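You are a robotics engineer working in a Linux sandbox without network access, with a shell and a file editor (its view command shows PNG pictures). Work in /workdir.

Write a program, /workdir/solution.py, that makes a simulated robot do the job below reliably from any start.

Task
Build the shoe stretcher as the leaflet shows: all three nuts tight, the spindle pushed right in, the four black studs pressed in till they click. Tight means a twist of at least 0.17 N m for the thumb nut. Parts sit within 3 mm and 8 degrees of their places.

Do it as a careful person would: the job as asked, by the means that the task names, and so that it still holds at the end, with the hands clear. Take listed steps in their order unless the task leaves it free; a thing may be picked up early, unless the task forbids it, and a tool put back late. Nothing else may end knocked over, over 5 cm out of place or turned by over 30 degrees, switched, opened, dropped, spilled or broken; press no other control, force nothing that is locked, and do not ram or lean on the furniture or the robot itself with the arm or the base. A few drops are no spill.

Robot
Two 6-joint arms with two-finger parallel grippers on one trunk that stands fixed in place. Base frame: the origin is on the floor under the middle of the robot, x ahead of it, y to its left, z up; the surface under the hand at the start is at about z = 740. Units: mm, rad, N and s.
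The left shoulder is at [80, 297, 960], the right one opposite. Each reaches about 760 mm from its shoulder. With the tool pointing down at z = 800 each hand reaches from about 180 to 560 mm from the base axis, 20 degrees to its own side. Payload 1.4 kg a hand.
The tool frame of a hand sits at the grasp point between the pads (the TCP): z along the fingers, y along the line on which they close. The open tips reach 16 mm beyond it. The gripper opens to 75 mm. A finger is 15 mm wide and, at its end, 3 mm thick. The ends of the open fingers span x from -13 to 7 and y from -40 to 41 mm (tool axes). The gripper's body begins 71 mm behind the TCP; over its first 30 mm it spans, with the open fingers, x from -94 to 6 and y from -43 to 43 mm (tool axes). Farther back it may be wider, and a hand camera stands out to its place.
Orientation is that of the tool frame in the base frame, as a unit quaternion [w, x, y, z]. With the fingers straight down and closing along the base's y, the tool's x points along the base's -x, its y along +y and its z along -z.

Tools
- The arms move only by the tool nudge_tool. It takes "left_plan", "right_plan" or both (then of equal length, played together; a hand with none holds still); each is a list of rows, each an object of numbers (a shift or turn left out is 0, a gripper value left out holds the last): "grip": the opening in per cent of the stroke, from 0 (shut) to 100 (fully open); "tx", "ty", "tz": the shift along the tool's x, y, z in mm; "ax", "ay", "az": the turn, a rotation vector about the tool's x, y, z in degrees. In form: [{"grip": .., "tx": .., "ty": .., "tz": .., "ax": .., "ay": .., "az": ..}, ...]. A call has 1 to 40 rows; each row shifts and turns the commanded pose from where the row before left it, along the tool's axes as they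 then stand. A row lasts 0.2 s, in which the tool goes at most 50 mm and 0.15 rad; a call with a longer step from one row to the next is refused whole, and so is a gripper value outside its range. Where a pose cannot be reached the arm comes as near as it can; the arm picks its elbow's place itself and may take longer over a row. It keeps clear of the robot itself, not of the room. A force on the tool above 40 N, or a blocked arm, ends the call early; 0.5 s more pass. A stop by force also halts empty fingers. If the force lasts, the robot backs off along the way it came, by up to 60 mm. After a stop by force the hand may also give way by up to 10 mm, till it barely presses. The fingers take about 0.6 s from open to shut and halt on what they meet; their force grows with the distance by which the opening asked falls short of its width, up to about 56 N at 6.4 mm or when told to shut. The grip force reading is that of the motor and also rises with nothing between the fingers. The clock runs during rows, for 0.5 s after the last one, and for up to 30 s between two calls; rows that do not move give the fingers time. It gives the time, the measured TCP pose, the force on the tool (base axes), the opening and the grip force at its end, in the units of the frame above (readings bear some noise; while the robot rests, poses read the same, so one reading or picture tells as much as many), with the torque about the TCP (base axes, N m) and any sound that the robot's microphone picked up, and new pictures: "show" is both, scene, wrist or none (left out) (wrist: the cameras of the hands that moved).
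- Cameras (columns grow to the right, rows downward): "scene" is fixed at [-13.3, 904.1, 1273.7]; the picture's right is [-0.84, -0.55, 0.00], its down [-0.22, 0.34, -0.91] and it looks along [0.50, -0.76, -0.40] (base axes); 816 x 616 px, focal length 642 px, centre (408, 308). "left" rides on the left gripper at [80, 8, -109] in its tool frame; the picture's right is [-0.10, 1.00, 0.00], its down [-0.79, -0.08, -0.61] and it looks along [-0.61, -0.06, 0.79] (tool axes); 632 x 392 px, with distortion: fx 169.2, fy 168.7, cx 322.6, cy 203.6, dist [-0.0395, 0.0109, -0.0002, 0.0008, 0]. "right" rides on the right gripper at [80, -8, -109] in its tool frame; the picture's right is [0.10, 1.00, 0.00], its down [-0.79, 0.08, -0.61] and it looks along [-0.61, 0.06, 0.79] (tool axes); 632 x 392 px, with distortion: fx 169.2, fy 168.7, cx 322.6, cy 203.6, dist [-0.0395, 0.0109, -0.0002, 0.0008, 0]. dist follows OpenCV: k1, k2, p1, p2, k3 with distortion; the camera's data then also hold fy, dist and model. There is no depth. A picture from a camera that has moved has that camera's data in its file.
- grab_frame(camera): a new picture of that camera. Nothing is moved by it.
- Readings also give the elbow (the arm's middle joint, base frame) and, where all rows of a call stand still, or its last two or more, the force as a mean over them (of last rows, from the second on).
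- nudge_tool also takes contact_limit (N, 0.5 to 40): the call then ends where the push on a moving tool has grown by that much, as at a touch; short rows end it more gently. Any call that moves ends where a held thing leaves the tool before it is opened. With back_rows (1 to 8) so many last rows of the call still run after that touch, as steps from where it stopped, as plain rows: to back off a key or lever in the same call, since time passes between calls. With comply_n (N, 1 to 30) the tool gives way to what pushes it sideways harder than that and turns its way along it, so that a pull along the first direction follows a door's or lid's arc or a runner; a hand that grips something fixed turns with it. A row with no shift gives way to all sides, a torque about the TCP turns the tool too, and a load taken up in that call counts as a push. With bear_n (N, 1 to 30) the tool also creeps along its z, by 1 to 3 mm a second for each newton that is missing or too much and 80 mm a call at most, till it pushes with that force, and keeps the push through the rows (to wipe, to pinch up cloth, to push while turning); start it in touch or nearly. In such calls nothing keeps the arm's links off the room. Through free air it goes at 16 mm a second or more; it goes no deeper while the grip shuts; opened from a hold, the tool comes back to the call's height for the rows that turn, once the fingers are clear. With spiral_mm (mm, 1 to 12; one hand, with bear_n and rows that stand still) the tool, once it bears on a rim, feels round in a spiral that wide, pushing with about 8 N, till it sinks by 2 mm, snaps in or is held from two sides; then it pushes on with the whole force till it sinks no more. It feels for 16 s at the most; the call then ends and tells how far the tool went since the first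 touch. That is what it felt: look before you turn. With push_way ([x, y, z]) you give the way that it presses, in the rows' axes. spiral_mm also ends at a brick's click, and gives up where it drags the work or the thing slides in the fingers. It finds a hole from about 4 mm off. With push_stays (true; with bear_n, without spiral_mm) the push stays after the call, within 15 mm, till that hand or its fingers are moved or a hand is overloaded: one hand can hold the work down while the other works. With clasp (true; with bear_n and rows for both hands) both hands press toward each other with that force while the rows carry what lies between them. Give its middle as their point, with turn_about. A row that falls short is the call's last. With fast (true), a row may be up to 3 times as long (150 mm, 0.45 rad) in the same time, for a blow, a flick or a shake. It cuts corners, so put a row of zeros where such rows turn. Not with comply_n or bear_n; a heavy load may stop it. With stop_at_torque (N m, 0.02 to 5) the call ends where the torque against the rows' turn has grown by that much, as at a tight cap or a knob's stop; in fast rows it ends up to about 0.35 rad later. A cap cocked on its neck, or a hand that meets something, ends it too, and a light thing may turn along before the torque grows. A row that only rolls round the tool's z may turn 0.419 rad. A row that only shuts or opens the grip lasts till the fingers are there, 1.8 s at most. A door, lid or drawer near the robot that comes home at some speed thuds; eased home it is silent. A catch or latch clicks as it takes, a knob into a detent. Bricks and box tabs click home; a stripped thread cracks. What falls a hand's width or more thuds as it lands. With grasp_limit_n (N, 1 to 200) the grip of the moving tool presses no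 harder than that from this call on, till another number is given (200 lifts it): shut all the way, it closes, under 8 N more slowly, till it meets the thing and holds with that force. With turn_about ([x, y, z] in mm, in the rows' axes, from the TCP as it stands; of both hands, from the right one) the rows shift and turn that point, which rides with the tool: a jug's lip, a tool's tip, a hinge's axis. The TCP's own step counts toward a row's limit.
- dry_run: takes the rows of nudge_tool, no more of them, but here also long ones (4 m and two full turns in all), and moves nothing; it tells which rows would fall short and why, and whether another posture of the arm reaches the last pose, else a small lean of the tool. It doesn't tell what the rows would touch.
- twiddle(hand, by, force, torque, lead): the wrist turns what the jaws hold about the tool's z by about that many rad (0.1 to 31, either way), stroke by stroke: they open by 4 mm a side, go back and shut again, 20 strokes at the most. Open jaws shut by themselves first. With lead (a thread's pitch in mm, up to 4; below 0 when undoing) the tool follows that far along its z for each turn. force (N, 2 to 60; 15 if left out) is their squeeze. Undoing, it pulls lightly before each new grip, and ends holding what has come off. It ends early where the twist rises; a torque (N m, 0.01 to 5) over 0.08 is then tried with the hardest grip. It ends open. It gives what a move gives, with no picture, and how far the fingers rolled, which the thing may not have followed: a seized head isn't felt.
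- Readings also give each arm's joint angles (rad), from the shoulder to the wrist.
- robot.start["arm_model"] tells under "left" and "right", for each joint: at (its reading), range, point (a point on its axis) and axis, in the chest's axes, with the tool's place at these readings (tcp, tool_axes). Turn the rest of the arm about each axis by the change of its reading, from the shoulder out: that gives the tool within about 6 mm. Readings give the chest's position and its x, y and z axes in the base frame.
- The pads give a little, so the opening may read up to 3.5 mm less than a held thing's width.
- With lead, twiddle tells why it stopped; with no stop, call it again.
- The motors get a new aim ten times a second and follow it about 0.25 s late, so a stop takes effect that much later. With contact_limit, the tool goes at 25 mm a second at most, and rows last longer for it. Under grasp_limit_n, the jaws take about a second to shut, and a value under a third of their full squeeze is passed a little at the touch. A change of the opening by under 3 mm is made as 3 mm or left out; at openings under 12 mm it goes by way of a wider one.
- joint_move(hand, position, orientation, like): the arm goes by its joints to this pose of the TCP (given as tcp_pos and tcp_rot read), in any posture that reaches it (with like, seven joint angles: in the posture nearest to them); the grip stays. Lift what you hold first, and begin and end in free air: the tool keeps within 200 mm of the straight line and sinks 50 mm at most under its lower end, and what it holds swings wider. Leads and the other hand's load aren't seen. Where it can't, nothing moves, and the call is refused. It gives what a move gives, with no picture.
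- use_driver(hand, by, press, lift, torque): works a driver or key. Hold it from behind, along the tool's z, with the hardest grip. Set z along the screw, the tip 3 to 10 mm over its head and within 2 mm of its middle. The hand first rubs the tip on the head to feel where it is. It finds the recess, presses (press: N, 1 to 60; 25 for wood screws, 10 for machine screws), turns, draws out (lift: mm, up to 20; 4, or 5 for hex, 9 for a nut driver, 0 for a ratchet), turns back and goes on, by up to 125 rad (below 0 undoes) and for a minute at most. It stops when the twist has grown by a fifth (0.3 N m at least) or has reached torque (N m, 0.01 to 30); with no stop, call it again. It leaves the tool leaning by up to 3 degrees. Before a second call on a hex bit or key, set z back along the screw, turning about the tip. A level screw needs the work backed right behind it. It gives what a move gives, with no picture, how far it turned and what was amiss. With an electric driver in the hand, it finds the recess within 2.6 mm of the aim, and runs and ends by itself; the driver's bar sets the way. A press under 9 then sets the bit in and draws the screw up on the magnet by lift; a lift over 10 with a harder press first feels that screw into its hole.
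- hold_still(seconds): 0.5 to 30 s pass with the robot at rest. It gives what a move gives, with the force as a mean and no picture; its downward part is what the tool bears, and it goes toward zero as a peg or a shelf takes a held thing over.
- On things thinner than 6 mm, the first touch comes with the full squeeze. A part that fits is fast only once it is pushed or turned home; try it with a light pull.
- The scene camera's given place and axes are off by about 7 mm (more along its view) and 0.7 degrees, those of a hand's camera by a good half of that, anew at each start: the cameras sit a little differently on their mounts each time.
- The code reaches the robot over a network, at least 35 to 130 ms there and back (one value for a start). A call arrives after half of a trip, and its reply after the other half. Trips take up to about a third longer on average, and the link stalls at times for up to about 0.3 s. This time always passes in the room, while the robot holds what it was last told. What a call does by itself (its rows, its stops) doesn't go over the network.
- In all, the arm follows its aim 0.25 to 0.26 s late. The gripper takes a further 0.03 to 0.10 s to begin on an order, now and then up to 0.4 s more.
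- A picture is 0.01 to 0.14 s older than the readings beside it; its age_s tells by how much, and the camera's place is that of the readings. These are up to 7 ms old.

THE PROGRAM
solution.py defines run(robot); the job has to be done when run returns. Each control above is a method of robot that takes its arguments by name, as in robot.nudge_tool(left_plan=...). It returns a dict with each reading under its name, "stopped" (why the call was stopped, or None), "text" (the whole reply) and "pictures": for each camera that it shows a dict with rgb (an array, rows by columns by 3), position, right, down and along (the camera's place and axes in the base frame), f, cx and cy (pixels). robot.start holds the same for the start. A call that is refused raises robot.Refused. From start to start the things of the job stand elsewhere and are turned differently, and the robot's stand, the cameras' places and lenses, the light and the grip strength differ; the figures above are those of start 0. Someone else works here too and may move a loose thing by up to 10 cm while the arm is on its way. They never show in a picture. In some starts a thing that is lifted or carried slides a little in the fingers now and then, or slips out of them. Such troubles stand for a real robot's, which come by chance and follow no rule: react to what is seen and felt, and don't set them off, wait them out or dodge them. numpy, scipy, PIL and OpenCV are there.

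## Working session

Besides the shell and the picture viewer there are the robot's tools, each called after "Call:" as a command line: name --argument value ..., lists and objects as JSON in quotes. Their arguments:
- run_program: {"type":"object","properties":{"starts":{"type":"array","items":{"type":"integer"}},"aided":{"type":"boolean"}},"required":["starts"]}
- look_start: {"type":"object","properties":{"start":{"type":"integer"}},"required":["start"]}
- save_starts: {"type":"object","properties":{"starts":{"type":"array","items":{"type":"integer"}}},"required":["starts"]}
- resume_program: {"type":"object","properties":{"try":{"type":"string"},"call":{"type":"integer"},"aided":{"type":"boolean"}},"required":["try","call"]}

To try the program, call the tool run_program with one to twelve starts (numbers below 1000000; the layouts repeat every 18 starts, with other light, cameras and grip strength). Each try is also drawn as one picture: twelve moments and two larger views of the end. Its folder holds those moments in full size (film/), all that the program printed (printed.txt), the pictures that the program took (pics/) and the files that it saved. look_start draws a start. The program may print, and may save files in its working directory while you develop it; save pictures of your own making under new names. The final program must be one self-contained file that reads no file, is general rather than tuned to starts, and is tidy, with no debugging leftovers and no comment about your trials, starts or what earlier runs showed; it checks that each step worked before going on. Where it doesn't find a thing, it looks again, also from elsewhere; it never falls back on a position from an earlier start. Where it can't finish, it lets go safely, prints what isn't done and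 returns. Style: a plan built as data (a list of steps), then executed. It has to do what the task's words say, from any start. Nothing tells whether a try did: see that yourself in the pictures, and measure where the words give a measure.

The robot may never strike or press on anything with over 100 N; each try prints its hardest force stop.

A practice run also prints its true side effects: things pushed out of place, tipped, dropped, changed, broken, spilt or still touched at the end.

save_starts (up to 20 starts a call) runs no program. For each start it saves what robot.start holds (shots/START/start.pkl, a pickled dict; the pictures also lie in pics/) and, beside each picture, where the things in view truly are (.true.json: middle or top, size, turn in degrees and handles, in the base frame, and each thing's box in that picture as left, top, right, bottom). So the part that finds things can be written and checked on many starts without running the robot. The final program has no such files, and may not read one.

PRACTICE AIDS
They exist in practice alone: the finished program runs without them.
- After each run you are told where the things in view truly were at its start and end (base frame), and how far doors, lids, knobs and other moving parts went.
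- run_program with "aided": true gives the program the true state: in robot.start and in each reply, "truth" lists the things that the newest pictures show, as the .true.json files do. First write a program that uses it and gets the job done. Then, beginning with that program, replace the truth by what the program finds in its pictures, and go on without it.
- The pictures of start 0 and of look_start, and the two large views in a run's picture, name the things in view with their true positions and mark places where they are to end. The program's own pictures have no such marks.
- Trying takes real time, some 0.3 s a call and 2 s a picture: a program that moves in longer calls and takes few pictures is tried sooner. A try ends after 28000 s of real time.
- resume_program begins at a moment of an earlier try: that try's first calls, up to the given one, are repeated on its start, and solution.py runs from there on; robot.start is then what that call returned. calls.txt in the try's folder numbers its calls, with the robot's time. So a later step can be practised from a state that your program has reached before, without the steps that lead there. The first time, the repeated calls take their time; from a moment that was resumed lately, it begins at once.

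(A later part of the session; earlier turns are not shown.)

```bash
cd /workdir; cat src/p4_world.py src/p5_site.py src/p7_hand.py
```

```text
# ---------------------------------------------------------------- what is known

def on_table(T, degrees, mm):
    """The covariance, in the axes of T, of sliding and turning on a level surface."""
    M = np.kron(np.eye(2), T[:3, :3].T)
    return M @ scatter((0.02, 0.02, degrees), (mm, mm, 0.03)) @ M.T


class Thing:
    """A part or fixture. Its holder is a hand, the frame or, on the table, None."""

    def __init__(self, world, kind, T, doubt, holder=None):
        self.world, self.kind, self.shape = world, kind, SHAPES[kind]
        self.slot = world.spare.pop() if world.spare else world.reserve(6)
        self.score, self.credit, self.nearest = 0.0, 0.0, np.inf
        self.place(T, doubt, holder)
        world.things.append(self)

    def place(self, T, doubt, holder=None):
        self.holder, self.local = holder, inverse(holder.pose()) @ T if holder else T
        self.world.doubt[self.slot, :] = self.world.doubt[:, self.slot] = 0
        self.unsettle(doubt)

    def unsettle(self, doubt):
        self.world.doubt[self.slot, self.slot] += doubt

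    def pose(self):
        return self.holder.pose() @ self.local if self.holder else self.local

    def middle(self):
        return carry(self.pose(), self.shape.middle)

    def sway(self):
        """How the thing moves with each unknown of the world."""
        J = self.holder.sway() if self.holder else np.zeros((6, len(self.world.doubt)))
        J[:, self.slot] += twist_map(self.pose())
        return J

    def play(self, degrees, mm):
        """The covariance of the ways in which it may have been moved."""
        if isinstance(self.holder, Arm):
            return scatter(degrees, mm / 2)
        return scatter(degrees / 4, mm / 4) if self.holder else on_table(self.pose(), degrees, mm)


class Arm:
    """An arm's readings, and the calibration that turns them into the true pose of its tool."""

    SPREAD = np.r_[[1.2 * DEG] * 5, 2.5 * DEG, [2.0] * 3, [0.25 * DEG] * 3, [1.0] * 3, np.array([0.1, 0.3, 0.4]) * DEG]
    SAG_JOINTS, SAG = (1, 3, 4), np.array([0.06, 0.45, 0.85]) * DEG
    SLACK = scatter(0.13, 0.45)

    def __init__(self, world, name):
        self.world, self.name, self.side = world, name, SIDES[name]
        self.slot, self.slack = world.reserve(len(self.SPREAD)), world.reserve(6)
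        world.doubt[self.slot, self.slot] = np.diag(self.SPREAD ** 2)
        world.doubt[self.slack, self.slack] = self.SLACK
        self.reading, self.opening, self.mount, self.tone, self.known = None, 75.0, None, None, None

    def read(self, reply):
        w, x, y, z = reply[f"{self.name}_tcp_rot"]
        reading = pose(reply[f"{self.name}_tcp_pos"], Rotation.from_quat([x, y, z, w]).as_matrix())
        if self.reading is not None:
            mm, degrees = gap_between(self.reading, reading)
            keep, world = np.exp(-0.15 * np.sqrt(mm + 3 * degrees)), self.world
            world.errors[self.slack] *= keep
            world.doubt[self.slack, :] *= keep
            world.doubt[:, self.slack] *= keep
            world.doubt[self.slack, self.slack] += (1 - keep ** 2) * self.SLACK
        self.reading, self.opening, self.known = reading, reply[f"{self.name}_gripper_width"], None
        self.force = np.array(reply[f"{self.name}_force"], float)
        self.torque = np.array(reply[f"{self.name}_ft_torque"], float)

    def _terms(self, q):
        """The stand's pose, the joints' errors, the tool's offset and the levers of the hand's weight."""
        errors, frames = self.world.errors[self.slot], arm_chain(self.side, q)
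        tilt = np.r_[self.world.errors[self.world.tilt], 0]
        stand = shift(*errors[6:9]) @ spin(tilt, 1 / DEG, arm_base(0))
        weight = carry(frames[5], -70 * Z)
        levers = np.array([np.cross(Z, weight - frames[j][:3, 3]) @ frames[j][:3, int(j < 4)] / 100
                           for j in self.SAG_JOINTS])
        offsets = errors[:6].copy()
        offsets[list(self.SAG_JOINTS)] += levers * (self.SAG + errors[15:])
        return stand, offsets, nudge(errors[9:15] + self.world.errors[self.slack]), levers

    def pose(self):
        if self.known is None:
            q = arm_joints(self.side, self.reading)
            stand, offsets, tool, levers = self._terms(q)
            frames = [stand @ F for F in arm_chain(self.side, q + offsets)]
            T, J = frames[6] @ tool, np.zeros((6, len(self.world.doubt)))
            joints = np.array([twist_map(F)[:, axis] for F, axis in zip(frames, (2, 1, 1, 1, 0, 2))]).T
            J[:, self.world.tilt] = twist_map(pose(arm_base(0)))[:, :2]
            J[:, self.slot] = np.c_[joints, np.eye(6)[:, 3:], twist_map(T), joints[:, self.SAG_JOINTS] * levers]
            J[:, self.slack] = twist_map(T)
            self.known = T, J
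        return self.known[0]

    def pose_for(self, reading):
        """Where the tool truly is when the arm reads so."""
        q = arm_joints(self.side, reading)
        stand, offsets, tool, _ = self._terms(q)
        return stand @ arm_chain(self.side, q + offsets)[6] @ tool

    def sway(self):
        self.pose()
        return self.known[1].copy()

    def reading_for(self, T):
        """What the arm reads when its tool truly is at T."""
        stand, offsets, tool, _ = self._terms(arm_joints(self.side, T))
        return arm_chain(self.side, arm_joints(self.side, inverse(stand) @ T @ inverse(tool)) - offsets)[6]

    def bodies(self, T=None):
        T = self.pose() if T is None else T
        return [(FINGERS[s], T @ shift(y=s * self.opening / 2)) for s in FINGERS] + [(PALM, T)]

    def find_mount(self, picture):
        """Where the camera sits on the hand, from the outline of the open fingers."""
        view = View(picture)
        view.pose = inverse(self.reading) @ view.pose
        level = np.log(view.image).mean(2)
        view.colours = np.dstack([level < np.median(level[330:380, 300:350]) + 0.45] * HOLE).astype(np.float32)
        *fingers, palm = self.bodies(np.eye(4))
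        both = Shape([(carry(T, corners), BLACK) for shape, T in fingers for corners in shape.corners], crease=179)
        lever = twist_map(view.pose)
        doubt = lever @ scatter(0.25, 3.5) @ lever.T
        T = view.search(view.outline(both, np.eye(4), [palm]), np.eye(4), doubt)
        self.mount = inverse(view.refine(both, T, doubt, [palm], (3, 2, 1.5, 1.5))) @ view.pose


class World:
    """A Kalman filter over the errors of both arms and the poses of all things."""

    MATCH, FIND = 0.5, 0.55

    def __init__(self):
        self.errors, self.doubt, self.spare = np.zeros(0), np.zeros((0, 0)), []
        self.arms, self.things = [], []
        self.tilt = self.reserve(2)
        self.doubt[self.tilt, self.tilt] = np.eye(2) * DEG ** 2

    def reserve(self, count):
        self.errors, self.doubt = np.pad(self.errors, (0, count)), np.pad(self.doubt, (0, count))
        for arm in self.arms:
            arm.known = None
        return slice(len(self.errors) - count, len(self.errors))

    def forget(self, thing):
        for load in [t for t in self.things if t.holder is thing]:
            self.forget(load)
        self.things.remove(thing)
        self.spare.append(thing.slot)

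    def screens(self, but=None):
        return [body for arm in self.arms for body in arm.bodies()] + \
            [(thing.shape, thing.pose()) for thing in self.things if thing is not but]

    def view(self, arm, picture):
        view = View(picture)
        view.pose = arm.pose() @ arm.mount
        if arm.tone is None:
            arm.tone = view.table_tone()
        view.sort_colours(arm.tone)
        return view

    def track(self, arm, view, thing, wide=True):
        """Fits a thing to a picture and learns from it. True: seen; False: not there; None: out of sight."""
        T, screens, shape = thing.pose(), self.screens(thing), thing.shape
        outline = view.outline(shape, T, screens)
        if outline.rim.sum() < 12:
            return None
        J = twist_map(inverse(T)) @ (thing.sway() - arm.sway())
        best = (0, T, 0)
        tries = [(0, False), (0, True)] + [(thing.play(size, size), True) for size in (3, 10) if wide]
        for play, search in tries:
            doubt = 2 * J @ self.doubt @ J.T + play + scatter(0.15, 0.2)
            found = view.refine(shape, view.search(outline, T, doubt) if search else T, doubt, screens)
            score = view.agreement(view.outline(shape, found, screens))
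            if score > best[0] + 0.03:
                best = (score, found, play)
            if score > self.MATCH + 0.2:
                break
        thing.score, found, play = best
        if thing.score < self.MATCH:
            return False
        thing.unsettle(play)
        self.learn(arm, view, thing, found)
        return True

    def learn(self, arm, view, thing, found):
        """Takes in that the picture shows a thing at the pose found."""
        T, shape = thing.pose(), thing.shape
        J = twist_map(inverse(T)) @ (thing.sway() - arm.sway())
        pixel = norm(T[:3, 3] - view.pose[:3, 3]) / view.focal[0]
        H, g = view.evidence(view.outline(shape, found, self.screens(thing)), 1.5, found)
        soften = np.linalg.inv(np.eye(6) + H @ scatter(0.2 * pixel / shape.radius / DEG, 0.1 * pixel))
        H, g = soften @ H, soften @ (g + H @ move_of(inverse(T) @ found))
        expected = J @ self.doubt @ J.T
        gain = np.linalg.inv(np.eye(6) + H @ expected)
        if (gain @ g) @ expected @ (gain @ g) > 30:
            thing.unsettle(thing.play(3, 3))
            gain = np.linalg.inv(np.eye(6) + H @ J @ self.doubt @ J.T)
        reach = self.doubt @ J.T
        self.doubt -= reach @ gain @ H @ reach.T
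        self.doubt = (self.doubt + self.doubt.T) / 2
        change = reach @ gain @ g
        self.errors += change
        for other in self.things:
            other.local = other.local @ nudge(change[other.slot])
        for other in self.arms:
            other.known = None
        view.pose = arm.pose() @ arm.mount

    def observe(self, arm, view, kinds, fallen=False, area=None):
        """Follows the known things in a picture, corrects those of these kinds that were mistaken, adds new ones."""
        def distance(T):
            return norm(T[:3, 3] - view.pose[:3, 3])

        def rate(thing, score):
            thing.credit = 0.7 * thing.credit + (score - 0.42) * min(1.5, 300 / distance(thing.pose()))
            if score > self.FIND:
                thing.nearest = min(thing.nearest, distance(thing.pose()))

        for thing in sorted(self.things, key=lambda t: distance(t.pose()) / t.shape.radius / (0.3 if t.holder else 1)):
            thing.score = 0.0
            if thing.kind in LOOKS and distance(thing.pose()) < 600 and not isinstance(thing.holder, Arm):
                seen = self.track(arm, view, thing, wide=False)
                if seen or (seen is False and view.share_shown(thing.shape, thing.pose(), self.screens(thing)) > 0.8):
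                    rate(thing, thing.score)
        open_to_doubt = [t for t in self.things if t.kind in kinds and not t.holder and (
            t.score < self.MATCH or (t.kind not in HOLDERS and distance(t.pose()) < 1.1 * t.nearest))]
        settled = [t for t in self.things if t not in open_to_doubt and t.holder not in open_to_doubt]
        for score, kind, guess, found in list(self.discover(arm, view, kinds, settled, fallen, area)):
            shape = SHAPES[kind]
            rivals = [t for t in open_to_doubt if t in self.things and norm(t.middle() - carry(found, shape.middle)) < 22]
            same = [t for t in rivals if t.kind == kind and t.score > self.MATCH
                    and gap_between(shape.alike(found, t.pose()), t.pose())[1] < 15]
            if same or any(score < t.score + 0.04 or (distance(found) > 1.3 * t.nearest and t.credit > score - 0.42)
                           for t in rivals):
                continue
            for rival in rivals:
                self.forget(rival)
            thing = Thing(self, kind, guess, on_table(guess, 30, 50) + scatter(4, 1) * (guess[2, 2] < 0.99))
            for load, place in HOLDERS.get(kind, ()):
                Thing(self, load, guess @ place, scatter(0.5, 0.6), thing)
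            self.learn(arm, view, thing, found)
            rate(thing, score)
        for kind in kinds:
            ranked = sorted((t for t in self.things if t.kind == kind), key=lambda t: (not t.holder, -t.credit))
            for k, thing in enumerate(ranked):
                if not thing.holder and (k >= COUNTS[kind] or thing.credit < -0.15):
                    self.forget(thing)

    def discover(self, arm, view, kinds, settled, fallen=False, area=None):
        """What the picture shows of these kinds besides the settled things: score, kind, first guess and fit."""
        screens = [body for a in self.arms for body in a.bodies()] + [(t.shape, t.pose()) for t in settled]
        for colour in sorted({LOOKS[kind][0] for kind in kinds}):
            akin = {WOOD: (BRASS, 0.9), BRASS: (WOOD, 0.75)}.get(colour, (colour, 0))
            field = view.colours[..., colour] + akin[1] * view.colours[..., akin[0]]
            field = 2 * field - 1 + sum(view.colours[..., c] for c in (BLACK, RED) if c != colour)
            for _ in range(2):
                free = 1 - cv2.dilate(paint([p for body in screens for p in view.patches(*body)], view.size), None)
                before = len(screens)
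                for blob in view.blobs(colour, free, area):
                    fits = [self.try_out(arm, view, kind, T, screens) for kind in kinds if LOOKS[kind][0] == colour
                            for T in view.best_guesses(kind, fallen, field * free, blob)]
                    score, kind, guess, T = max(fits, key=lambda fit: fit[0], default=(0, 0, 0, 0))
                    if score > self.FIND and all(norm(S[:3, 3] - T[:3, 3]) > 18 for _, S in screens):
                        screens.append((LADEN.get(kind, SHAPES[kind]), T))
                        yield score, kind, guess, T
                if len(screens) == before:
                    break

    def try_out(self, arm, view, kind, guess, screens):
        shape, J = LADEN.get(kind, SHAPES[kind]), twist_map(inverse(guess)) @ arm.sway()
        doubt = J @ self.doubt @ J.T + on_table(guess, 5, 0.03 * shape.radius + 2)
        doubt += scatter(0.15, 0.2) if guess[2, 2] > 0.99 else scatter(4, 0.5)
        T = view.refine(shape, view.search(view.outline(shape, guess, screens), guess, doubt, 4, 150), doubt, screens)
        score = view.agreement(view.outline(shape, T, screens))
        return score * min(1, view.share_shown(shape, T, screens) + 0.3), kind, guess, T


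# ---------------------------------------------------------------- the table as a map

CELL, MAP_CORNER, MAP_SIZE = 2.5, np.array([-150.0, -850.0]), np.array([520, 680])
MAP_POINTS = np.moveaxis(np.indices(MAP_SIZE), 0, 2) * CELL + MAP_CORNER
PLATFORM_EDGE, PLATFORM_TOP = 172, 878


def lookup(chart, points):
    cells = np.clip(np.rint((points[..., :2] - MAP_CORNER) / CELL).astype(int), 0, MAP_SIZE - 1)
    return chart[cells[..., 0], cells[..., 1]]


def widen(chart, mm):
    size = 2 * round(mm / CELL) + 1
    return cv2.dilate(chart, cv2.getStructuringElement(cv2.MORPH_ELLIPSE, (size, size)))


def room_in(mask):
    """For each cell of a mask, the distance to its border."""
    return cv2.distanceTransform(mask.astype(np.uint8), cv2.DIST_L2, 5) * CELL


def relief(bodies):
    """The height of whatever is uppermost in each cell: the table, the robot's stand or one of the bodies."""
    chart = np.where(MAP_POINTS[..., 0] < PLATFORM_EDGE, PLATFORM_TOP, TABLE).astype(np.float32)
    for shape, T in bodies:
        for corners, planes in zip(shape.corners, shape.planes):
            cells = (carry(T, corners)[:, :2] - MAP_CORNER) / CELL
            window = tuple(slice(max(int(a), 0), max(int(b) + 2, 0)) for a, b in zip(cells.min(0), cells.max(0)))
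            a, b, c, d = (planes @ inverse(T)).T
            depth = -(MAP_POINTS[window] @ [a, b] + d) + 0.4 * CELL * np.hypot(a, b)
            top = np.where(c > 0, depth / np.maximum(c, 1e-6), np.inf).min(2)
            bottom = np.where(c <= 0, depth / np.minimum(c, -1e-6), -np.inf).max(2)
            chart[window] = np.maximum(chart[window], np.where(top > bottom, top, TABLE))
    return chart


def chart_colour(views, colour):
    """For each cell of the table's plane, the most that any of the views shows of a colour there."""
    points, chart = np.dstack([MAP_POINTS, np.full(MAP_SIZE, TABLE)]), np.zeros(MAP_SIZE, np.float32)
    for view in views:
        seen = carry(inverse(view.pose), points)
        pixels = view.pixels(seen)
        shown = view.inside(pixels) & (seen[..., 2] > 0.35 * norm(seen))
        chart = np.maximum(chart, sample(view.colours[..., colour].copy(), pixels) * shown)
    return chart


def table_room(bare):
    """How far each cell lies inside the edges of the table."""
    mask = cv2.morphologyEx((bare > 0.6).astype(np.uint8), cv2.MORPH_OPEN, np.ones((13, 13)))
    outline = max(cv2.findContours(mask, cv2.RETR_EXTERNAL, cv2.CHAIN_APPROX_SIMPLE)[0], key=cv2.contourArea)
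    return room_in(paint([cv2.convexHull(outline)], MAP_SIZE[::-1]))


def leaflet_pose(bare, white):
    """The leaflet's lower edge is where a white strip of its width rises from bare table."""
    along, ends = np.arange(-200, 201, 20), (-240, -225, 225, 240)
    sheet = np.array([(x, y, 0) for x in along for y in (8, 16, 24)])
    around = np.array([(x, y, 0) for x in along for y in (-8, -16)] + [(x, y, 0) for x in ends for y in (4, 12, 20)] * 2)
    places, contrast, best = MAP_POINTS[260:460:2, 200:480:2].reshape(-1, 1, 2), white - bare, (-1, None)
    for yaw in range(-124, -54, 4):
        inner, outer = (lookup(contrast, places + carry(spin(Z, yaw), points)[:, :2]) for points in (sheet, around))
        score = inner.mean(1) - np.minimum(outer, 0).mean(1) - 2 * np.maximum(outer, 0).mean(1)
        if score.max() > best[0]:
            best = (score.max(), flat(*places[score.argmax(), 0], yaw))
    return best[1] if best[0] > 0.8 else None


# ---------------------------------------------------------------- moving

class Hand(Arm):
    """Moves one arm. Goals are true poses; the aim is the commanded pose, in the arm's own reckoning."""

    def __init__(self, world, name, robot):
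        super().__init__(world, name)
        self.robot, self.load = robot, None
        self.read(robot.start)
        self.aim = self.reading
        self.find_mount(robot.start["pictures"][name])

    def call(self, control, **options):
        reply = getattr(self.robot, control)(**options)
        for arm in self.world.arms:
            arm.read(reply)
        self.text, self.stopped = reply["text"], reply["stopped"]
        self.picture = (reply.get("pictures") or {}).get(self.name)
        self.short = "out of reach" in self.text
        if self.stopped or self.short:
            self.aim = self.reading
        if self.load and ("left the tool" in self.text):
            raise Trouble(f"the {self.load.kind} slipped out")

    def rows(self, aims, pace):
        """Rows that lead through the aims, each with the aim at which it ends."""
        here = self.aim
        for aim in aims:
            mm, degrees = gap_between(here, aim)
            count, start = max(1, int(np.ceil(max(mm / pace, degrees / min(8, pace / 2)) - 1e-6))), here
            for k in range(1, count + 1):
                there = blend(start, aim, k / count)
                move = move_of(inverse(here) @ there) / np.repeat([DEG, 1], 3)
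                yield dict(zip(("ax", "ay", "az", "tx", "ty", "tz"), move.tolist())), there
                here = there

    def go(self, goals, pace=35, grip=None, look=False, **options):
        """Goes through true poses at so many mm a row. False if it was stopped on the way."""
        return self.drive([self.reading_for(T) for T in goals], pace, grip, look, **options)

    def drive(self, aims, pace=35, grip=None, look=False, **options):
        steps = list(self.rows(aims, pace))
        if grip is not None:
            steps[0][0]["grip"] = float(np.clip(grip / 0.75, 0, 100))
        for first in range(0, len(steps), 40):
            part = steps[first:first + 40]
            if look and first + 40 >= len(steps):
                options["show"] = "wrist"
            self.aim = part[-1][1]
            self.call("nudge_tool", **{f"{self.name}_plan": [row for row, _ in part]}, **options)
            if self.stopped or self.short:
                return False
        return True

    def sweep(self, A, B):
        """Poses from A to B along which the joints turn evenly and the height changes evenly."""
        qa, qb = arm_joints(self.side, A), arm_joints(self.side, B)
        count = int(np.abs(qb - qa).max() / 0.12) + 1
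        path = []
        for share in np.arange(1, count) / count:
            T = arm_chain(self.side, qa + (qb - qa) * share)[6]
            T[2, 3] = A[2, 3] + (B[2, 3] - A[2, 3]) * share
            path.append(T)
        return path + [B]

    def travel(self, goal, height, **options):
        here = self.pose()
        A, B = (shift(z=max(0, height - T[2, 3])) @ T for T in (here, goal))
        return self.go([A, *self.sweep(A, B), goal], **options)

    def grip(self, width, look=False, **options):
        self.drive([self.aim], grip=width, look=look, **options)

    def look(self, *wanted):
        """Updates the things near the camera; tells which of the wanted ones are where they should be."""
        world = self.world
        picture = self.picture or self.robot.grab_frame(camera=self.name)["pictures"][self.name]
        self.view, self.picture = world.view(self, picture), None
        eye = self.view.pose[:3, 3]
        near = [t for t in world.things if t not in wanted and norm(t.pose()[:3, 3] - eye) < 400
                and self.view.inside(self.view.project(t.pose()[:3, 3]))]
        near.sort(key=lambda t: norm(t.pose()[:3, 3] - eye) / t.shape.radius)
        for thing in near[:6]:
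            world.track(self, self.view, thing, wide=False)
        for thing in wanted:
            thing.unsettle(thing.play(0.3, 0.5))
        return [world.track(self, self.view, thing) for thing in wanted]
```

```bash
cd /workdir; cat src/lab.py src/lab2.py src/exp.py src/surv.py src/build.py; cat dev/replay.py dev/det3.py dev/det6.py dev/lay.py dev/cstat.py
```

```text
import pickle, time, os
np.set_printoptions(precision=2,suppress=True,linewidth=200)
NAMES={'stretcher frame':'frame','heel block':'heel','wedge':'wedge','brass bearing':'bearing','link plate':'link','thumb nut':'nut','pressure stud':'stud','spindle board':'board','plug block':'rack','spindle':'spindle','left toe block':'left toe','right toe block':'right toe'}
def truepose(t):
    k=NAMES[t['name']]; x,y,z=t['centre']
    return flat(x,y,t['yaw'],764. if k=='spindle' else t['foot_top_z'][0])
def drawview(view,objs,sc=2,screens=()):
    im=cv2.resize(np.clip(view.image[...,::-1]-20,0,255).astype(np.uint8),None,fx=sc,fy=sc,interpolation=cv2.INTER_CUBIC)
    for k,(sh,T) in enumerate(objs):
        o=view.outline(sh,T,[b for j,b in enumerate(objs) if j!=k]+list(screens),spacing=2.5)
        for (u,v),r in zip((o.pixels+.5)*sc-.5,o.rim): cv2.circle(im,(int(u*16),int(v*16)),10,(0,255,0) if r else (255,0,255),-1,cv2.LINE_AA,4)
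    return im
class Tap:
    def __init__(s,robot): s.robot=robot; s.start=robot.start; s.Refused=robot.Refused; s.n=0; s.truth=list(robot.start.get('truth',[])); s.log=[('start',{},robot.start)]; s.last=robot.start
    def __getattr__(s,name):
        def f(**k):
            r=getattr(s.robot,name)(**k); s.n+=1; s.log.append((name,k,r)); s.last=r
            if r.get('truth'): s.truth=r['truth']
            ex=[l for l in r['text'].split('\n') if l.strip() and not any(l.startswith(k) for k in ['t:','left_','right_','chest','left joints allow','right joints allow'])]
            if ex and name!='grab_frame': print('   #%d'%s.n,name,' | '.join(ex))
            return r
        return f
    def save(s): pickle.dump(s.log,open('log.pkl','wb'))
_look=Hand.look
def look(self,*wanted):
    t0=time.process_time()
    for t in self.world.things: t.score=None
    out=_look(self,*wanted); w=self.world
    print('   look#%d'%self.robot.n,self.name[0],[t.kind for t in wanted],' '.join(str(o)[0]+':%.2f'%(t.score or 0) for t,o in zip(wanted,out)))
    os.makedirs('v',exist_ok=True)
    if not self.robot.__dict__.get('replay'): cv2.imwrite('v/%03d.jpg'%self.robot.n,drawview(self.view,[(t.shape,t.pose()) for t in w.things],2,[b for a in w.arms for b in a.bodies()])[:560],[1,88])
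    return out
Hand.look=look
def seed(world,truth):
    for t in truth:
        k=NAMES.get(t['name'])
        if k and not any(u.kind==k and norm(u.pose()[:2,3]-t['centre'][:2])<12 for u in world.things):
            T=truepose(t); d=on_table(T,.6,1.)
            if k in('spindle','link','stud'): d=d+scatter(.3,.3)
            Thing(world,k,T,d)
def setup(robot):
    w=World(); L,R=Hand(w,'left',robot),Hand(w,'right',robot); w.arms=[L,R]; L.picture=R.picture=None; seed(w,robot.truth); return w,L,R
def show(T): return f'{T[:3,3]} rot {turn_of(T)/DEG}'
import io
class _P(pickle.Pickler):
    def persistent_id(s,o):
        if isinstance(o,Tap): return ('robot',)
        if isinstance(o,Shape):
            for k,v in SHAPES.items():
                if v is o: return ('shape',k)
        if isinstance(o,View): return ('none',)
        if isinstance(o,type) and globals().get(o.__name__) is o and o.__module__==Thing.__module__: return ('cls',o.__name__)
class _U(pickle.Unpickler):
    def persistent_load(s,p): return {'robot':lambda:s.robot,'shape':lambda:SHAPES[p[1]],'none':lambda:None,'cls':lambda:globals()[p[1]]}[p[0]]()
def _key(r): return '/workdir/w/ck/%.1f_%.1f_%.1f.pkl'%(r['t'],sum(r['left_tcp_pos']),sum(r['right_tcp_pos']))
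def checkpoint(tap,tag,obj):
    r=[x[2] for x in tap.log if 'left_tcp_pos' in x[2]][-1]
    with open(_key(r),'wb') as f: _P(f).dump((tap.n,tag,obj))
    print('=== checkpoint',tag,'call',tap.n)
def restore(tap):
    if tap.start['t']==0: return None,None
    num=lambda n:np.array(os.path.basename(n)[:-4].split('_'),float)
    n=min(os.listdir('/workdir/w/ck'),key=lambda n:np.abs(num(n)-num(_key(tap.start))).sum())
    u=_U(open('/workdir/w/ck/'+n,'rb')); u.robot=tap; tap.n,tag,obj=u.load(); print('restored',n,tag,_key(tap.start)); return tag,obj
SEAT={'left toe':shift(80,22,4),'right toe':shift(80,-22,4),'bearing':shift(27,0,4),'wedge':shift(71.5,0,4),'heel':shift(-92.1,0,4),'link':shift(27,0,35)}
def get(w,kind,i=0): return [t for t in w.things if t.kind==kind][i]
def off(t,goal): return move_of(inverse(goal)@t.pose())/np.repeat([DEG,1],3)
def state(h,tag,t=None,goal=None):
    s=f'#{h.robot.n} {tag} F{h.force} M{h.torque} w{h.opening} a-r{(h.aim[:3,3]-h.reading[:3,3]).round(1)}'
    if t is not None: s+=f' off {off(t,goal)}'
    print(s)
def sync(h):
    h.call('joint_move',hand=h.name,position=h.reading[:3,3].tolist(),orientation=np.roll(Rotation.from_matrix(h.reading[:3,:3]).as_quat(),1).tolist()); h.aim=h.reading
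def pick(h,t,G,opening,lift=40,height=860):
    h.travel(shift(z=45)@t.pose()@G,height,grip=opening,look=True); h.look(t)
    h.go([shift(z=8)@t.pose()@G],pace=15); settle(h,t.pose()@G,1,1.5); state(h,'at grasp',h,t.pose()@G)
    h.grip(0)
    T=t.pose(); t.place(T,scatter(2,1.5),h); h.load=t
    h.go([shift(z=lift)@h.pose()],pace=15,look=True); h.look(t); state(h,'lifted'); print('  in hand',move_of(G@t.local)/np.repeat([DEG,1],3))
def settle(h,T,tol=.4,tolz=1.,n=8,point=(0,0,0)):
    h.go([T],pace=3); errs=[]
    for k in range(n):
        e=carry(T,point)-carry(h.pose(),point); errs.append(e.round(1).tolist())
        if norm(e[:2])<tol and abs(e[2])<tolz: break
        h.drive([shift(*(e*[.8,.8,.6]))@h.aim],pace=.5)
    print('   settle',errs)
def aimat(h,t,T): return T@inverse(t.local)
def release(h,t,holder,opening,up=50):
    T=t.pose(); h.load=None; t.place(T,scatter(.7,.7),holder); h.grip(opening)
    if holder: holder.unsettle(holder.play(1,1))
    h.drive([shift(z=up)@h.aim],pace=12,look=True); h.look(*([holder] if holder else []),t); sync(h)
def way(h): return (h.pose()[:3,:3].T@-Z).tolist()
def press(h,n,rows=3,look=True,**k):
    h.call('nudge_tool',**{h.name+'_plan':[{'tz':0.}]*rows},bear_n=n,push_way=way(h),show='wrist' if look else 'none',**k); h.aim=h.reading
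def rel(h,x=0,y=0,z=0,pace=2,**k): return h.drive([shift(x,y,z)@h.aim],pace=pace,**k)
def wiggle(h,r,turns=3,down=0,**k):
    s=np.linspace(0,1,8*turns+1)[1:]
    return h.drive([shift(r*u*np.cos(u*turns*2*np.pi),r*u*np.sin(u*turns*2*np.pi),-down*u)@h.aim for u in s]+[shift(z=-down)@h.aim],pace=30,**k)
def stages(robot,*steps):
    tap=Tap(robot); tag,w=restore(tap)
    try:
        if w is None: w,L,R=setup(tap)
        names=[s.__name__ for s in steps]
        for s in steps[names.index(tag)+1 if tag else 0:]:
            s(w,*w.arms); checkpoint(tap,s.__name__,w)
    finally: tap.save()
def ease(h,T,pace,**k):
    lag=np.clip(h.aim[:3,3]-h.reading[:3,3],-2,2)*[.8,.8,0]
    h.drive([shift(*lag)@h.reading_for(T)],pace,**k)
def wig(h,T,r,deg,about,**k):
    us=np.arange(1,21)/20; a=us*2*np.pi*10/3; s=np.sin(np.pi*us)**.7*(us<1); s[-1]=0
    h.go([shift(r*si*np.cos(ai),r*si*np.sin(ai))@spin(Z,deg*si*np.sin(ai*.6),about)@T for si,ai in zip(s,a)],pace=30,**k)
def fit(h,t,f,S,entry,end,about=(0,0,0),over=5,deg=1.5):
    at=lambda z:aimat(h,t,f.pose()@shift(z=z)@S); H=lambda:off(t,f.pose()@S)[5]
    h.travel(at(entry+14),850,look=True,pace=25); h.look(f,t)
    h.go([at(entry+6)],pace=3,look=True); h.look(f,t); state(h,'hover',t,f.pose()@S)
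    ease(h,at(entry+1),2); state(h,'hover',t,f.pose()@S)
    ease(h,at(entry-6),2); state(h,'enter',t,f.pose()@S); aim=entry-6; r=2
    for k in range(14):
        z=H()
        if z<end+1.5 and aim<=end-over: return True
        if z>aim+3.5 and z>end+1.5:
            if r>5: return False
            aim=z-5; wig(h,at(aim),r,deg,carry(f.pose()@S,about)); r+=1; state(h,'wiggled',t,f.pose()@S)
        else:
            aim=max(z-14,end-over); h.go([at(aim)],pace=4); r=2; state(h,'down',t,f.pose()@S)
def pick(h,t,G,opening,lift=40,height=850):
    h.travel(shift(z=45)@t.pose()@G,height,grip=opening,look=True); h.look(t)
    h.go([shift(z=8)@t.pose()@G],pace=15); ease(h,shift(z=-1.5)@t.pose()@G,4); state(h,'at grasp',h,t.pose()@G)
    h.grip(0)
    T=t.pose(); t.place(T,scatter(2,1.5),h); h.load=t
    h.go([shift(z=lift)@h.pose()],pace=15,look=True); h.look(t); state(h,'lifted'); print('  in hand',move_of(G@t.local)/np.repeat([DEG,1],3))
PECKS=[(r*np.cos(2.4*k),r*np.sin(2.4*k),r*.8*np.sin(1.7*k)) for k in range(20) for r in [.55*np.sqrt(k)]]
def fit(h,t,f,S,entry,end,about=(0,0,0),over=5):
    k=0
    at=lambda z:aimat(h,t,f.pose()@shift(*PECKS[k][:2],z)@S@spin(Z,PECKS[k][2],about)); H=lambda:off(t,f.pose()@S)[5]
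    h.travel(at(entry+16),850,look=True,pace=30); h.look(f,t)
    h.go([at(entry+5)],pace=4,look=True); h.look(f,t); state(h,'hover',t,f.pose()@S)
    aim=entry-7; ease(h,at(aim),3); state(h,'enter',t,f.pose()@S)
    while k<19:
        z=H()
        if z<end+2 and aim<=end-over: return True
        if z>aim+4.5 and z>end+2:
            k+=1; aim=z-7; h.go([at(z+6),at(z+3),at(aim)],pace=4); state(h,'peck%d'%k,t,f.pose()@S)
        else:
            k=0; aim=max(z-16,end-over); h.go([at(aim)],pace=5); state(h,'down',t,f.pose()@S)
def turnrows(deg,down=0):
    n=int(np.ceil(abs(deg)/23)); return [{'az':deg/n,'tz':down/n}]*n
def raw(h,rows,**k):
    for r in rows: h.aim=h.aim@nudge(np.array([r.get(a,0) for a in ("ax", "ay", "az", "tx", "ty", "tz")])*np.repeat([DEG,1],3))
    h.call('nudge_tool',**{h.name+'_plan':rows},**k)
def truth(h,name): return [(t['centre'],t['yaw']) for t in h.robot.truth if t['name']==name]
def s_frame(w,L,R):
    L.travel(tool_pose((150,560,960),70),900)
    for p,y in (((380,-280,900),0),((350,-100,880),30)): R.travel(tool_pose(p,y),880,look=True); R.look()
    f=get(w,'frame'); G=tool_pose((-3,0,16.8),180)
    pick(R,f,G,40,lift=25)
    R.travel(aimat(R,f,flat(320,-5,-90,746)),800,pace=15); R.go([aimat(R,f,flat(320,-5,-90,738))],pace=2); state(R,'down')
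    T=f.pose(); release(R,f,None,36,60); print(show(f.pose()))
def toe(w,R,kind,side):
    f,t=get(w,'frame'),get(w,kind); S=SEAT[kind]
    pick(R,t,tool_pose((-52,.5*side,29),180),40)
    R.travel(aimat(R,t,f.pose()@shift(z=58)@S),860,look=True,pace=20); R.look(f,t)
    for k in range(3):
        settle(R,aimat(R,t,f.pose()@shift(z=49.5)@S)); R.look(f,t); state(R,'hover',t,f.pose()@S)
        if norm(off(t,f.pose()@S)[3:5])<.5: break
    for k in range(4):
        rel(R,z=-2,pace=.7); state(R,'down',t,f.pose()@S)
    R.look(f,t); state(R,'down',t,f.pose()@S)
    if off(t,f.pose()@S)[5]>45:
        wiggle(R,3,look=True); R.look(f,t); state(R,'wiggled',t,f.pose()@S)
    if off(t,f.pose()@S)[5]<45:
        for k in range(4):
            rel(R,z=-9,pace=2); state(R,'down',t,f.pose()@S)
        R.look(f,t); state(R,'down',t,f.pose()@S)
        for k in range(4):
            rel(R,z=-3,pace=1); state(R,'down',t,f.pose()@S)
        R.look(f,t); state(R,'down',t,f.pose()@S)
    release(R,t,f,33); print('rest',off(t,f.pose()@S))
def s_toeR(w,L,R): toe(w,R,'right toe',-1)
def s_toeL(w,L,R): toe(w,R,'left toe',1)


def put(w,h,t,S,entry,end,opening,about=(0,0,0),over=5):
    f=get(w,'frame'); print(fit(h,t,f,S,entry,end,about,over))
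    release(h,t,f,opening); t.place(f.pose()@S,scatter(1,1),f)
def s_wedge(w,L,R):
    R.travel(tool_pose((200,-480,930),-30),900)
    t=get(w,'wedge'); pick(L,t,tool_pose((-5,0,39.2-11+16),0),45); put(w,L,t,SEAT['wedge'],36,10,30,over=1)
def s_bearing(w,L,R):
    t=get(w,'bearing'); pick(L,t,tool_pose((0,0,29.6-9+16),180),45); put(w,L,t,SEAT['bearing']@spin(Z,180),31,13,26,over=1)
def s_heel(w,L,R):
    t=get(w,'heel'); pick(L,t,tool_pose((0,0,30),90),55); put(w,L,t,SEAT['heel'],46,0,46,(2,13.5,0))
def s_link(w,L,R):
    t=get(w,'link'); pick(L,t,tool_pose((0,0,13),-90),42); put(w,L,t,SEAT['link']@spin(Z,180),16,10,30,over=1)

def s_nut0(w,L,R):
    L.travel(tool_pose((150,560,960),70),900)
    f,t=get(w,'frame'),get(w,'nut'); t.local=flat(*t.local[:2,3],0); pick(R,t,tool_pose((0,0,4.5+16),45),42)
    print(fit(R,t,f,shift(27,-24,39)@spin(Z,90),12,5,over=2))
def s_nut1(w,L,R):
    f,t=get(w,'frame'),get(w,'nut'); S=shift(27,-24,39); h=R; h.load=None; t.place(t.pose(),scatter(1,1),f)
    raw(h,turnrows(86),grasp_limit_n=15); state(h,'first')
    for k in range(9):
        raw(h,[{'grip':42}]+turnrows(-180),show='wrist'); t.unsettle(scatter(.3,.5)); f.unsettle(f.play(2,2)); h.look(f,t)
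        want=carry(t.pose(),(0,0,20.5)); print('   centre',want-h.pose()[:3,3],truth(h,'thumb nut')[0],truth(h,'stretcher frame'))
        h.drive([h.reading_for(tool_pose(want,139))],pace=5)
        raw(h,[{'grip':0}]+turnrows(180,.5)); state(h,'turned %.1f %.1f'%(h.robot.last['t'],turn_of(inverse(h.reading)@h.aim)[2]/DEG),t,f.pose()@S)

def s_nut2(w,L,R):
    f,t=get(w,'frame'),get(w,'nut'); S=shift(27,-24,39); h=R
    def back():
        raw(h,[{'grip':42}]+turnrows(-turn_of(inverse(h.reading_for(tool_pose(h.pose()[:3,3],135)))@h.aim)[2]/DEG),show='wrist'); t.unsettle(scatter(.3,.5)); f.unsettle(f.play(4,2)); h.look(f,t)
        want=carry(f.pose()@S,(0,0,21)); print('   centre',want-h.pose()[:3,3],truth(h,'thumb nut')[0],truth(h,'stretcher frame')); sync(h)
        h.drive([h.reading_for(tool_pose(want,135))],pace=5)
    def st(tag): state(h,tag+' t%.1f rolllag %.1f yaw %.0f'%(h.robot.last['t'],turn_of(inverse(h.reading)@h.aim)[2]/DEG,yaw_of(h.pose()@DOWN)))
    for k in range(2): back(); raw(h,[{'grip':0}]+turnrows(170),grasp_limit_n=200); st('full')
    back(); raw(h,[{'grip':0}]+turnrows(80))
    for j in range(3):
        for k in range(4 if j==0 else 7):
            raw(h,[{'az':12.}]*2+[{'az':0.}]*2,show='wrist'); st('step'); print('     ',truth(h,'thumb nut')[0],truth(h,'stretcher frame')); h.picture=None
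            turned=abs(truth(h,'stretcher frame')[0][1]-yaw_of(f.pose()))>4
            if h.torque[2]>.2 or turned: break
        if turned or h.torque[2]>.2: break
        back(); raw(h,[{'grip':0}])
    f.place(truepose([t for t in h.robot.truth if t['name']=='stretcher frame'][0]),on_table(f.pose(),1,1))
    back(); raw(h,[{'grip':0}]); raw(h,[{'tz':6.}]*5); st('pressed')
    for k in range(8):
        raw(h,[{'az':2.}]*2+[{'az':0.}]*2,show='wrist'); st('step'); print('     ',truth(h,'thumb nut')[0],truth(h,'stretcher frame')); h.picture=None
        if h.torque[2]>.33: break
    raw(h,[{'tz':-6.}]*5)
    f.place(truepose([t for t in h.robot.truth if t['name']=='stretcher frame'][0]),on_table(f.pose(),1,1))
    back(); h.go([shift(z=60)@h.pose()])
def s_stud(w,L,R):
    f,t=get(w,'frame'),get(w,'stud',3); h=R; t.local=pose(t.local[:3,3]); pick(R,t,tool_pose((0,0,8+16),0),32)
    S=shift(72,-25.1,38.9-6)@spin(Z,180); print(fit(R,t,f,S,6,3,over=4))
    for k in range(8):
        rel(h,z=-6,pace=3); state(h,'press',t,f.pose()@S)
        if 'click' in h.text: break
    rel(h,z=6*k,pace=6); release(h,t,f,24); print(off(t,f.pose()@S),truth(h,'pressure stud'))
def s_spindle(w,L,R):
    f,t=get(w,'frame'),get(w,'spindle'); h=L
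    R.travel(tool_pose((330,-330,900),30),900)
    pick(L,t,tool_pose((-15,0,6),0),36); S=shift(-52,0,18.3)
    at=lambda x:aimat(h,t,f.pose()@shift(x)@S)
    h.travel(shift(z=50)@at(-190),850,look=True); h.look(f,t); h.go([at(-190)],pace=8,look=True); h.look(f,t); state(h,'before',t,f.pose()@S)
    h.go([at(-165)],pace=5); h.go([at(-85)],pace=12); state(h,'in',t,f.pose()@S)
    release(h,t,f,40); G=tool_pose((-104,0,5),0)
    h.go([shift(z=50)@t.pose()@G,t.pose()@G],pace=15); h.grip(0); t.place(t.pose(),scatter(.5,1),h)
    for x in (-60,-40,-25,-15,-10,-5,0,5,10):
        h.go([at(x)],pace=5,look=True); h.picture=None; state(h,'in %d'%x,t,f.pose()@S); print('    ',truth(h,'spindle'),truth(h,'stretcher frame'),truth(h,'brass bearing'))
def run(robot): stages(robot,s_frame,s_toeR,s_toeL,s_wedge,s_bearing,s_heel,s_link,s_nut0,s_nut1,s_nut2,s_spindle)
def run(robot):
    tap=Tap(robot)
    try:
        w=World(); L,R=Hand(w,'left',tap),Hand(w,'right',tap); w.arms=[L,R]
        park=lambda h:h.travel(tool_pose((230,500*h.side,950),40*h.side),940,pace=45)
        park(R)
        for h in (L,R):
            s=h.side
            for p,yaw,tilt in (((330,400,900),10,0),((340,230,900),0,0),((350,50,900),-20,0),((450,110,920),-15,28),((480,380,920),10,28)):
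                h.travel(tool_pose((p[0],p[1]*s,p[2]),yaw*s,tilt),890,look=True,pace=45)
            park(h)
    finally: tap.save()
import sys,glob
parts=''.join(open(f).read() for f in sorted(glob.glob('/workdir/src/p[0-9]*.py')))
open('/workdir/dev/core.py','w').write(parts)
if len(sys.argv)>1:
    extra=''.join('\n\n'+open(f'/workdir/src/{a}.py').read() for a in sys.argv[1:] if a!='final')
    open('/workdir/solution.py','w').write(parts+extra)
import pickle,sys,os,numpy as np
class Done(BaseException): pass
class Fake:
    class Refused(Exception): pass
    def __init__(s,log): s.log=log; s.start=log[0][2]; s.i=0
    def __getattr__(s,name):
        def f(**k):
            s.i+=1
            if s.i>=len(s.log): raise Done()
            assert s.log[s.i][0]==name,(s.i,name,s.log[s.i][0]); return s.log[s.i][2]
        return f
def load(*runs):
    log=[]
    for r in runs:
        r,_,n=r.partition(':'); L=pickle.load(open(f'/workdir/runs/{r}/log.pkl','rb')); log+=L[1:] if log else L
        if n: log=log[:int(n)+1]
    return log
from cstat import *
import sys
KN=[k for k in LOOKS if k not in('stud','link','spindle')]
def survey(s,order=(4,5,2,9,10,7),verbose=False):
    log=load(f'018_start{s}'); fk=Fake(log); w=World(); L,R=Hand(w,'left',fk),Hand(w,'right',fk); w.arms=[L,R]; views=[]
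    for i in order:
        r=log[i+1][2]
        for a in w.arms: a.read(r)
        a=[a for a in w.arms if a.name in r['pictures']][0]; v=w.view(a,r['pictures'][a.name]); w.observe(a,v,KN); views.append((a,a.reading,v))
        if verbose: print('  ',i,' '.join(f'{t.kind[:5]}{t.score:.2f}/{t.credit:.2f}' for t in w.things if not t.holder))
    return w,views,log
if __name__=='__main__':
  for s in map(int,sys.argv[1:]):
    t0=time.time(); w,views,log=survey(s,verbose=len(sys.argv)==2); o=''
    tr=[(NAMES[t['name']],truepose(t)) for t in alltruth(log) if t['name'] in NAMES]
    for k,T in tr:
        c=[t for t in w.things if t.kind==k]
        if not c: o+=f' !{k}'; continue
        t=min(c,key=lambda t:norm(t.pose()[:3,3]-T[:3,3])); d,an=gap_between(t.shape.alike(t.pose(),T),T)
        o+=f' {k[:3]}{d:.0f}/{an:.0f}'
    print(s,f'{time.time()-t0:.0f}s',o)
from det3 import *
from view import sheet
import io
out={}
for s in map(int,sys.argv[1:]):
    w,views,log=survey(s); o=''
    tr=[(NAMES[t['name']],truepose(t)) for t in alltruth(log) if t['name'] in NAMES]
    for k,T in tr:
        c=[t for t in w.things if t.kind==k]
        if not c: o+=f' !{k}'; continue
        t=min(c,key=lambda t:norm(t.pose()[:3,3]-T[:3,3])); d,an=gap_between(t.shape.alike(t.pose(),T),T)
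        if d>15 or an>6: o+=f' {k[:3]}{d:.0f}/{an:.0f}'
    for a,r,v in views: v.pose=a.pose_for(r)@a.mount
    t0=time.time(); vs=[v for _,_,v in views]; bare,white=chart_colour(vs,BARE),chart_colour(vs,WHITE); room=table_room(bare); Lf=leaflet_pose(bare,white)
    t1=time.time(); H=relief([(t.shape,t.pose()) for t in w.things]+([(SHAPES['leaflet'],Lf)] if Lf is not None else []))
    print(s,o,Lf is not None and (carry(Lf,(0,96,0)),round(yaw_of(Lf))),[(t['centre'],t['yaw']) for t in alltruth(log) if t['name']=='leaflet'],round(t1-t0,2),round(time.time()-t1,3))
    im=np.dstack([bare*110+(room>0)*60,white*200,np.clip((H-740)*6,0,255)]).astype(np.uint8)[::-1,::-1][:420,40:-40]
    cv2.imwrite(f'../w/m{s}.png',im); pickle.dump((room,Lf),open(f'../w/site{s}.pkl','wb'))
from ba import *
from xlib import ok,down,Rz,Ry,Rx,DOWN,rad
import glob
def layout(s):
    out=[]
    for f in glob.glob(f'/workdir/shots/{s}/pics/*.true.json'):
        d=json.load(open(f)); d=d if isinstance(d,list) else d['things']
        for t in d:
            if not any(u['name']==t['name'] and np.linalg.norm(np.subtract(u['centre'],t['centre']))<5 for u in out): out.append(t)
    return out
if __name__=='__main__':
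  for s in range(18):
    L=layout(s); line=[]
    for t in sorted(L,key=lambda t:KIND.get(t['name'],'z')):
        k=KIND.get(t['name'])
        if k in(None,'stud','board','block'): continue
        x,y,z=t['centre']; best=None
        yaws={'nut':range(0,360,15),'bearing':(0,90,180,270),'heel':(0,90,180,270),'link':(90,270),'wedge':(0,180)}.get(k,(0,180))
        p=np.array([x,y,765.])
        if k=='spindle': p+=Rz(rad(t['yaw']))@[-90,0,0]
        for mis in (0,15,30,45,60,75):
          for tilt in (0,15,30,45,60):
            for h in SIDE:
                for a in yaws:
                  for m in (mis,-mis):
                    for sg in (1,-1):
                        if best is None and ok(h,p,down(t['yaw']+a+m,sg*tilt)) and ok(h,p+[0,0,50],down(t['yaw']+a+m,sg*tilt)): best=(h[0],sg*tilt,m)
        if k=='nut' and best[1:]==(0,0): continue
        line.append(f"{k}({x:.0f},{y:.0f},{t['yaw']:.0f})"+(best[0] if best and best[1:]==(0,0) else str(best).replace(' ','').replace("'",'')))
    print(s,' '.join(line))
from replay import *
exec(open('core.py').read()); exec(open('../src/lab.py').read())
import time
def alltruth(log):
    out=[]
    for n,k,r in log:
        for t in r.get('truth') or []:
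            if not any(u['name']==t['name'] and norm(np.subtract(u['centre'],t['centre']))<8 for u in out): out.append(t)
    return out
def sil(view,shape,T):
    m=np.zeros(view.size[::-1],np.uint8)
    for c in shape.corners:
        seen=carry(inverse(view.pose)@T,c)
        if seen[:,2].min()>5: cv2.fillConvexPoly(m,cv2.convexHull((view.pixels(seen)*8).astype(np.int32)),1,cv2.LINE_8,3)
    return m
if __name__=='__main__':
  data={}
  for s in range(12):
    log=load(f'018_start{s}'); fk=Fake(log); w=World(); L,R=Hand(w,'left',fk),Hand(w,'right',fk); w.arms=[L,R]
    tr=alltruth(log); seed(w,tr); t0=time.time()
    B=[truepose(t) for t in tr if t['name']=='spindle board'][0]
    print(s,[(t.kind,(inverse(B)@t.pose())[:3,3].round(1).tolist()) for t in w.things if t.kind in('link','spindle')])
    for rep in range(1):
      for n,k,r in log[1:]:
        for a in w.arms: a.read(r)
        for a in w.arms:
            p=(r.get('pictures') or {}).get(a.name)
            if not p: continue
            v=w.view(a,p); eye=v.pose[:3,3]
            ok=[t for t in sorted(w.things,key=lambda t:norm(t.pose()[:3,3]-eye)/t.shape.radius) if w.track(a,v,t,wide=False)]
            light=np.log(v.image); ms={t:sil(v,t.shape,t.pose()) for t in w.things}
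            hand=sum(sil(v,*b) for b in a.bodies())>0
            g=np.mgrid[420:560:10,-250:200:10].reshape(2,-1).T; px=v.project(np.c_[g,np.full(len(g),TABLE)]); px=px[v.inside(px)].astype(int)
            busy=cv2.dilate((sum(ms.values())+hand>0).astype(np.uint8),np.ones((9,9)))
            px=px[busy[px[:,1],px[:,0]]==0]
            if len(px)<30: continue
            ref=np.median(light[px[:,1],px[:,0]],0); data.setdefault('table',[]).append(light[px[:,1],px[:,0]]-ref); data.setdefault('ref',[]).append(ref[None])
            for t in ok:
                others=sum(m for u,m in ms.items() if u is not t and u.kind not in('board','rack'))+hand
                m=cv2.erode(ms[t],np.ones((3,3)))&(cv2.dilate((others>0).astype(np.uint8),np.ones((3,3)))==0)
                data.setdefault(t.kind,[]).append(light[m>0]-ref)
    print('  ',time.time()-t0)
  for k,d in data.items():
    d=np.vstack(d); f=np.c_[d[:,0]-d[:,2],d.mean(1),d[:,0]-2*d[:,1]+d[:,2]]
    print(f'{k:10}',len(d),*[f'{n}{np.percentile(f[:,i],[2,10,50,90,98])}' for i,n in enumerate(('warm','lev','red'))])
```

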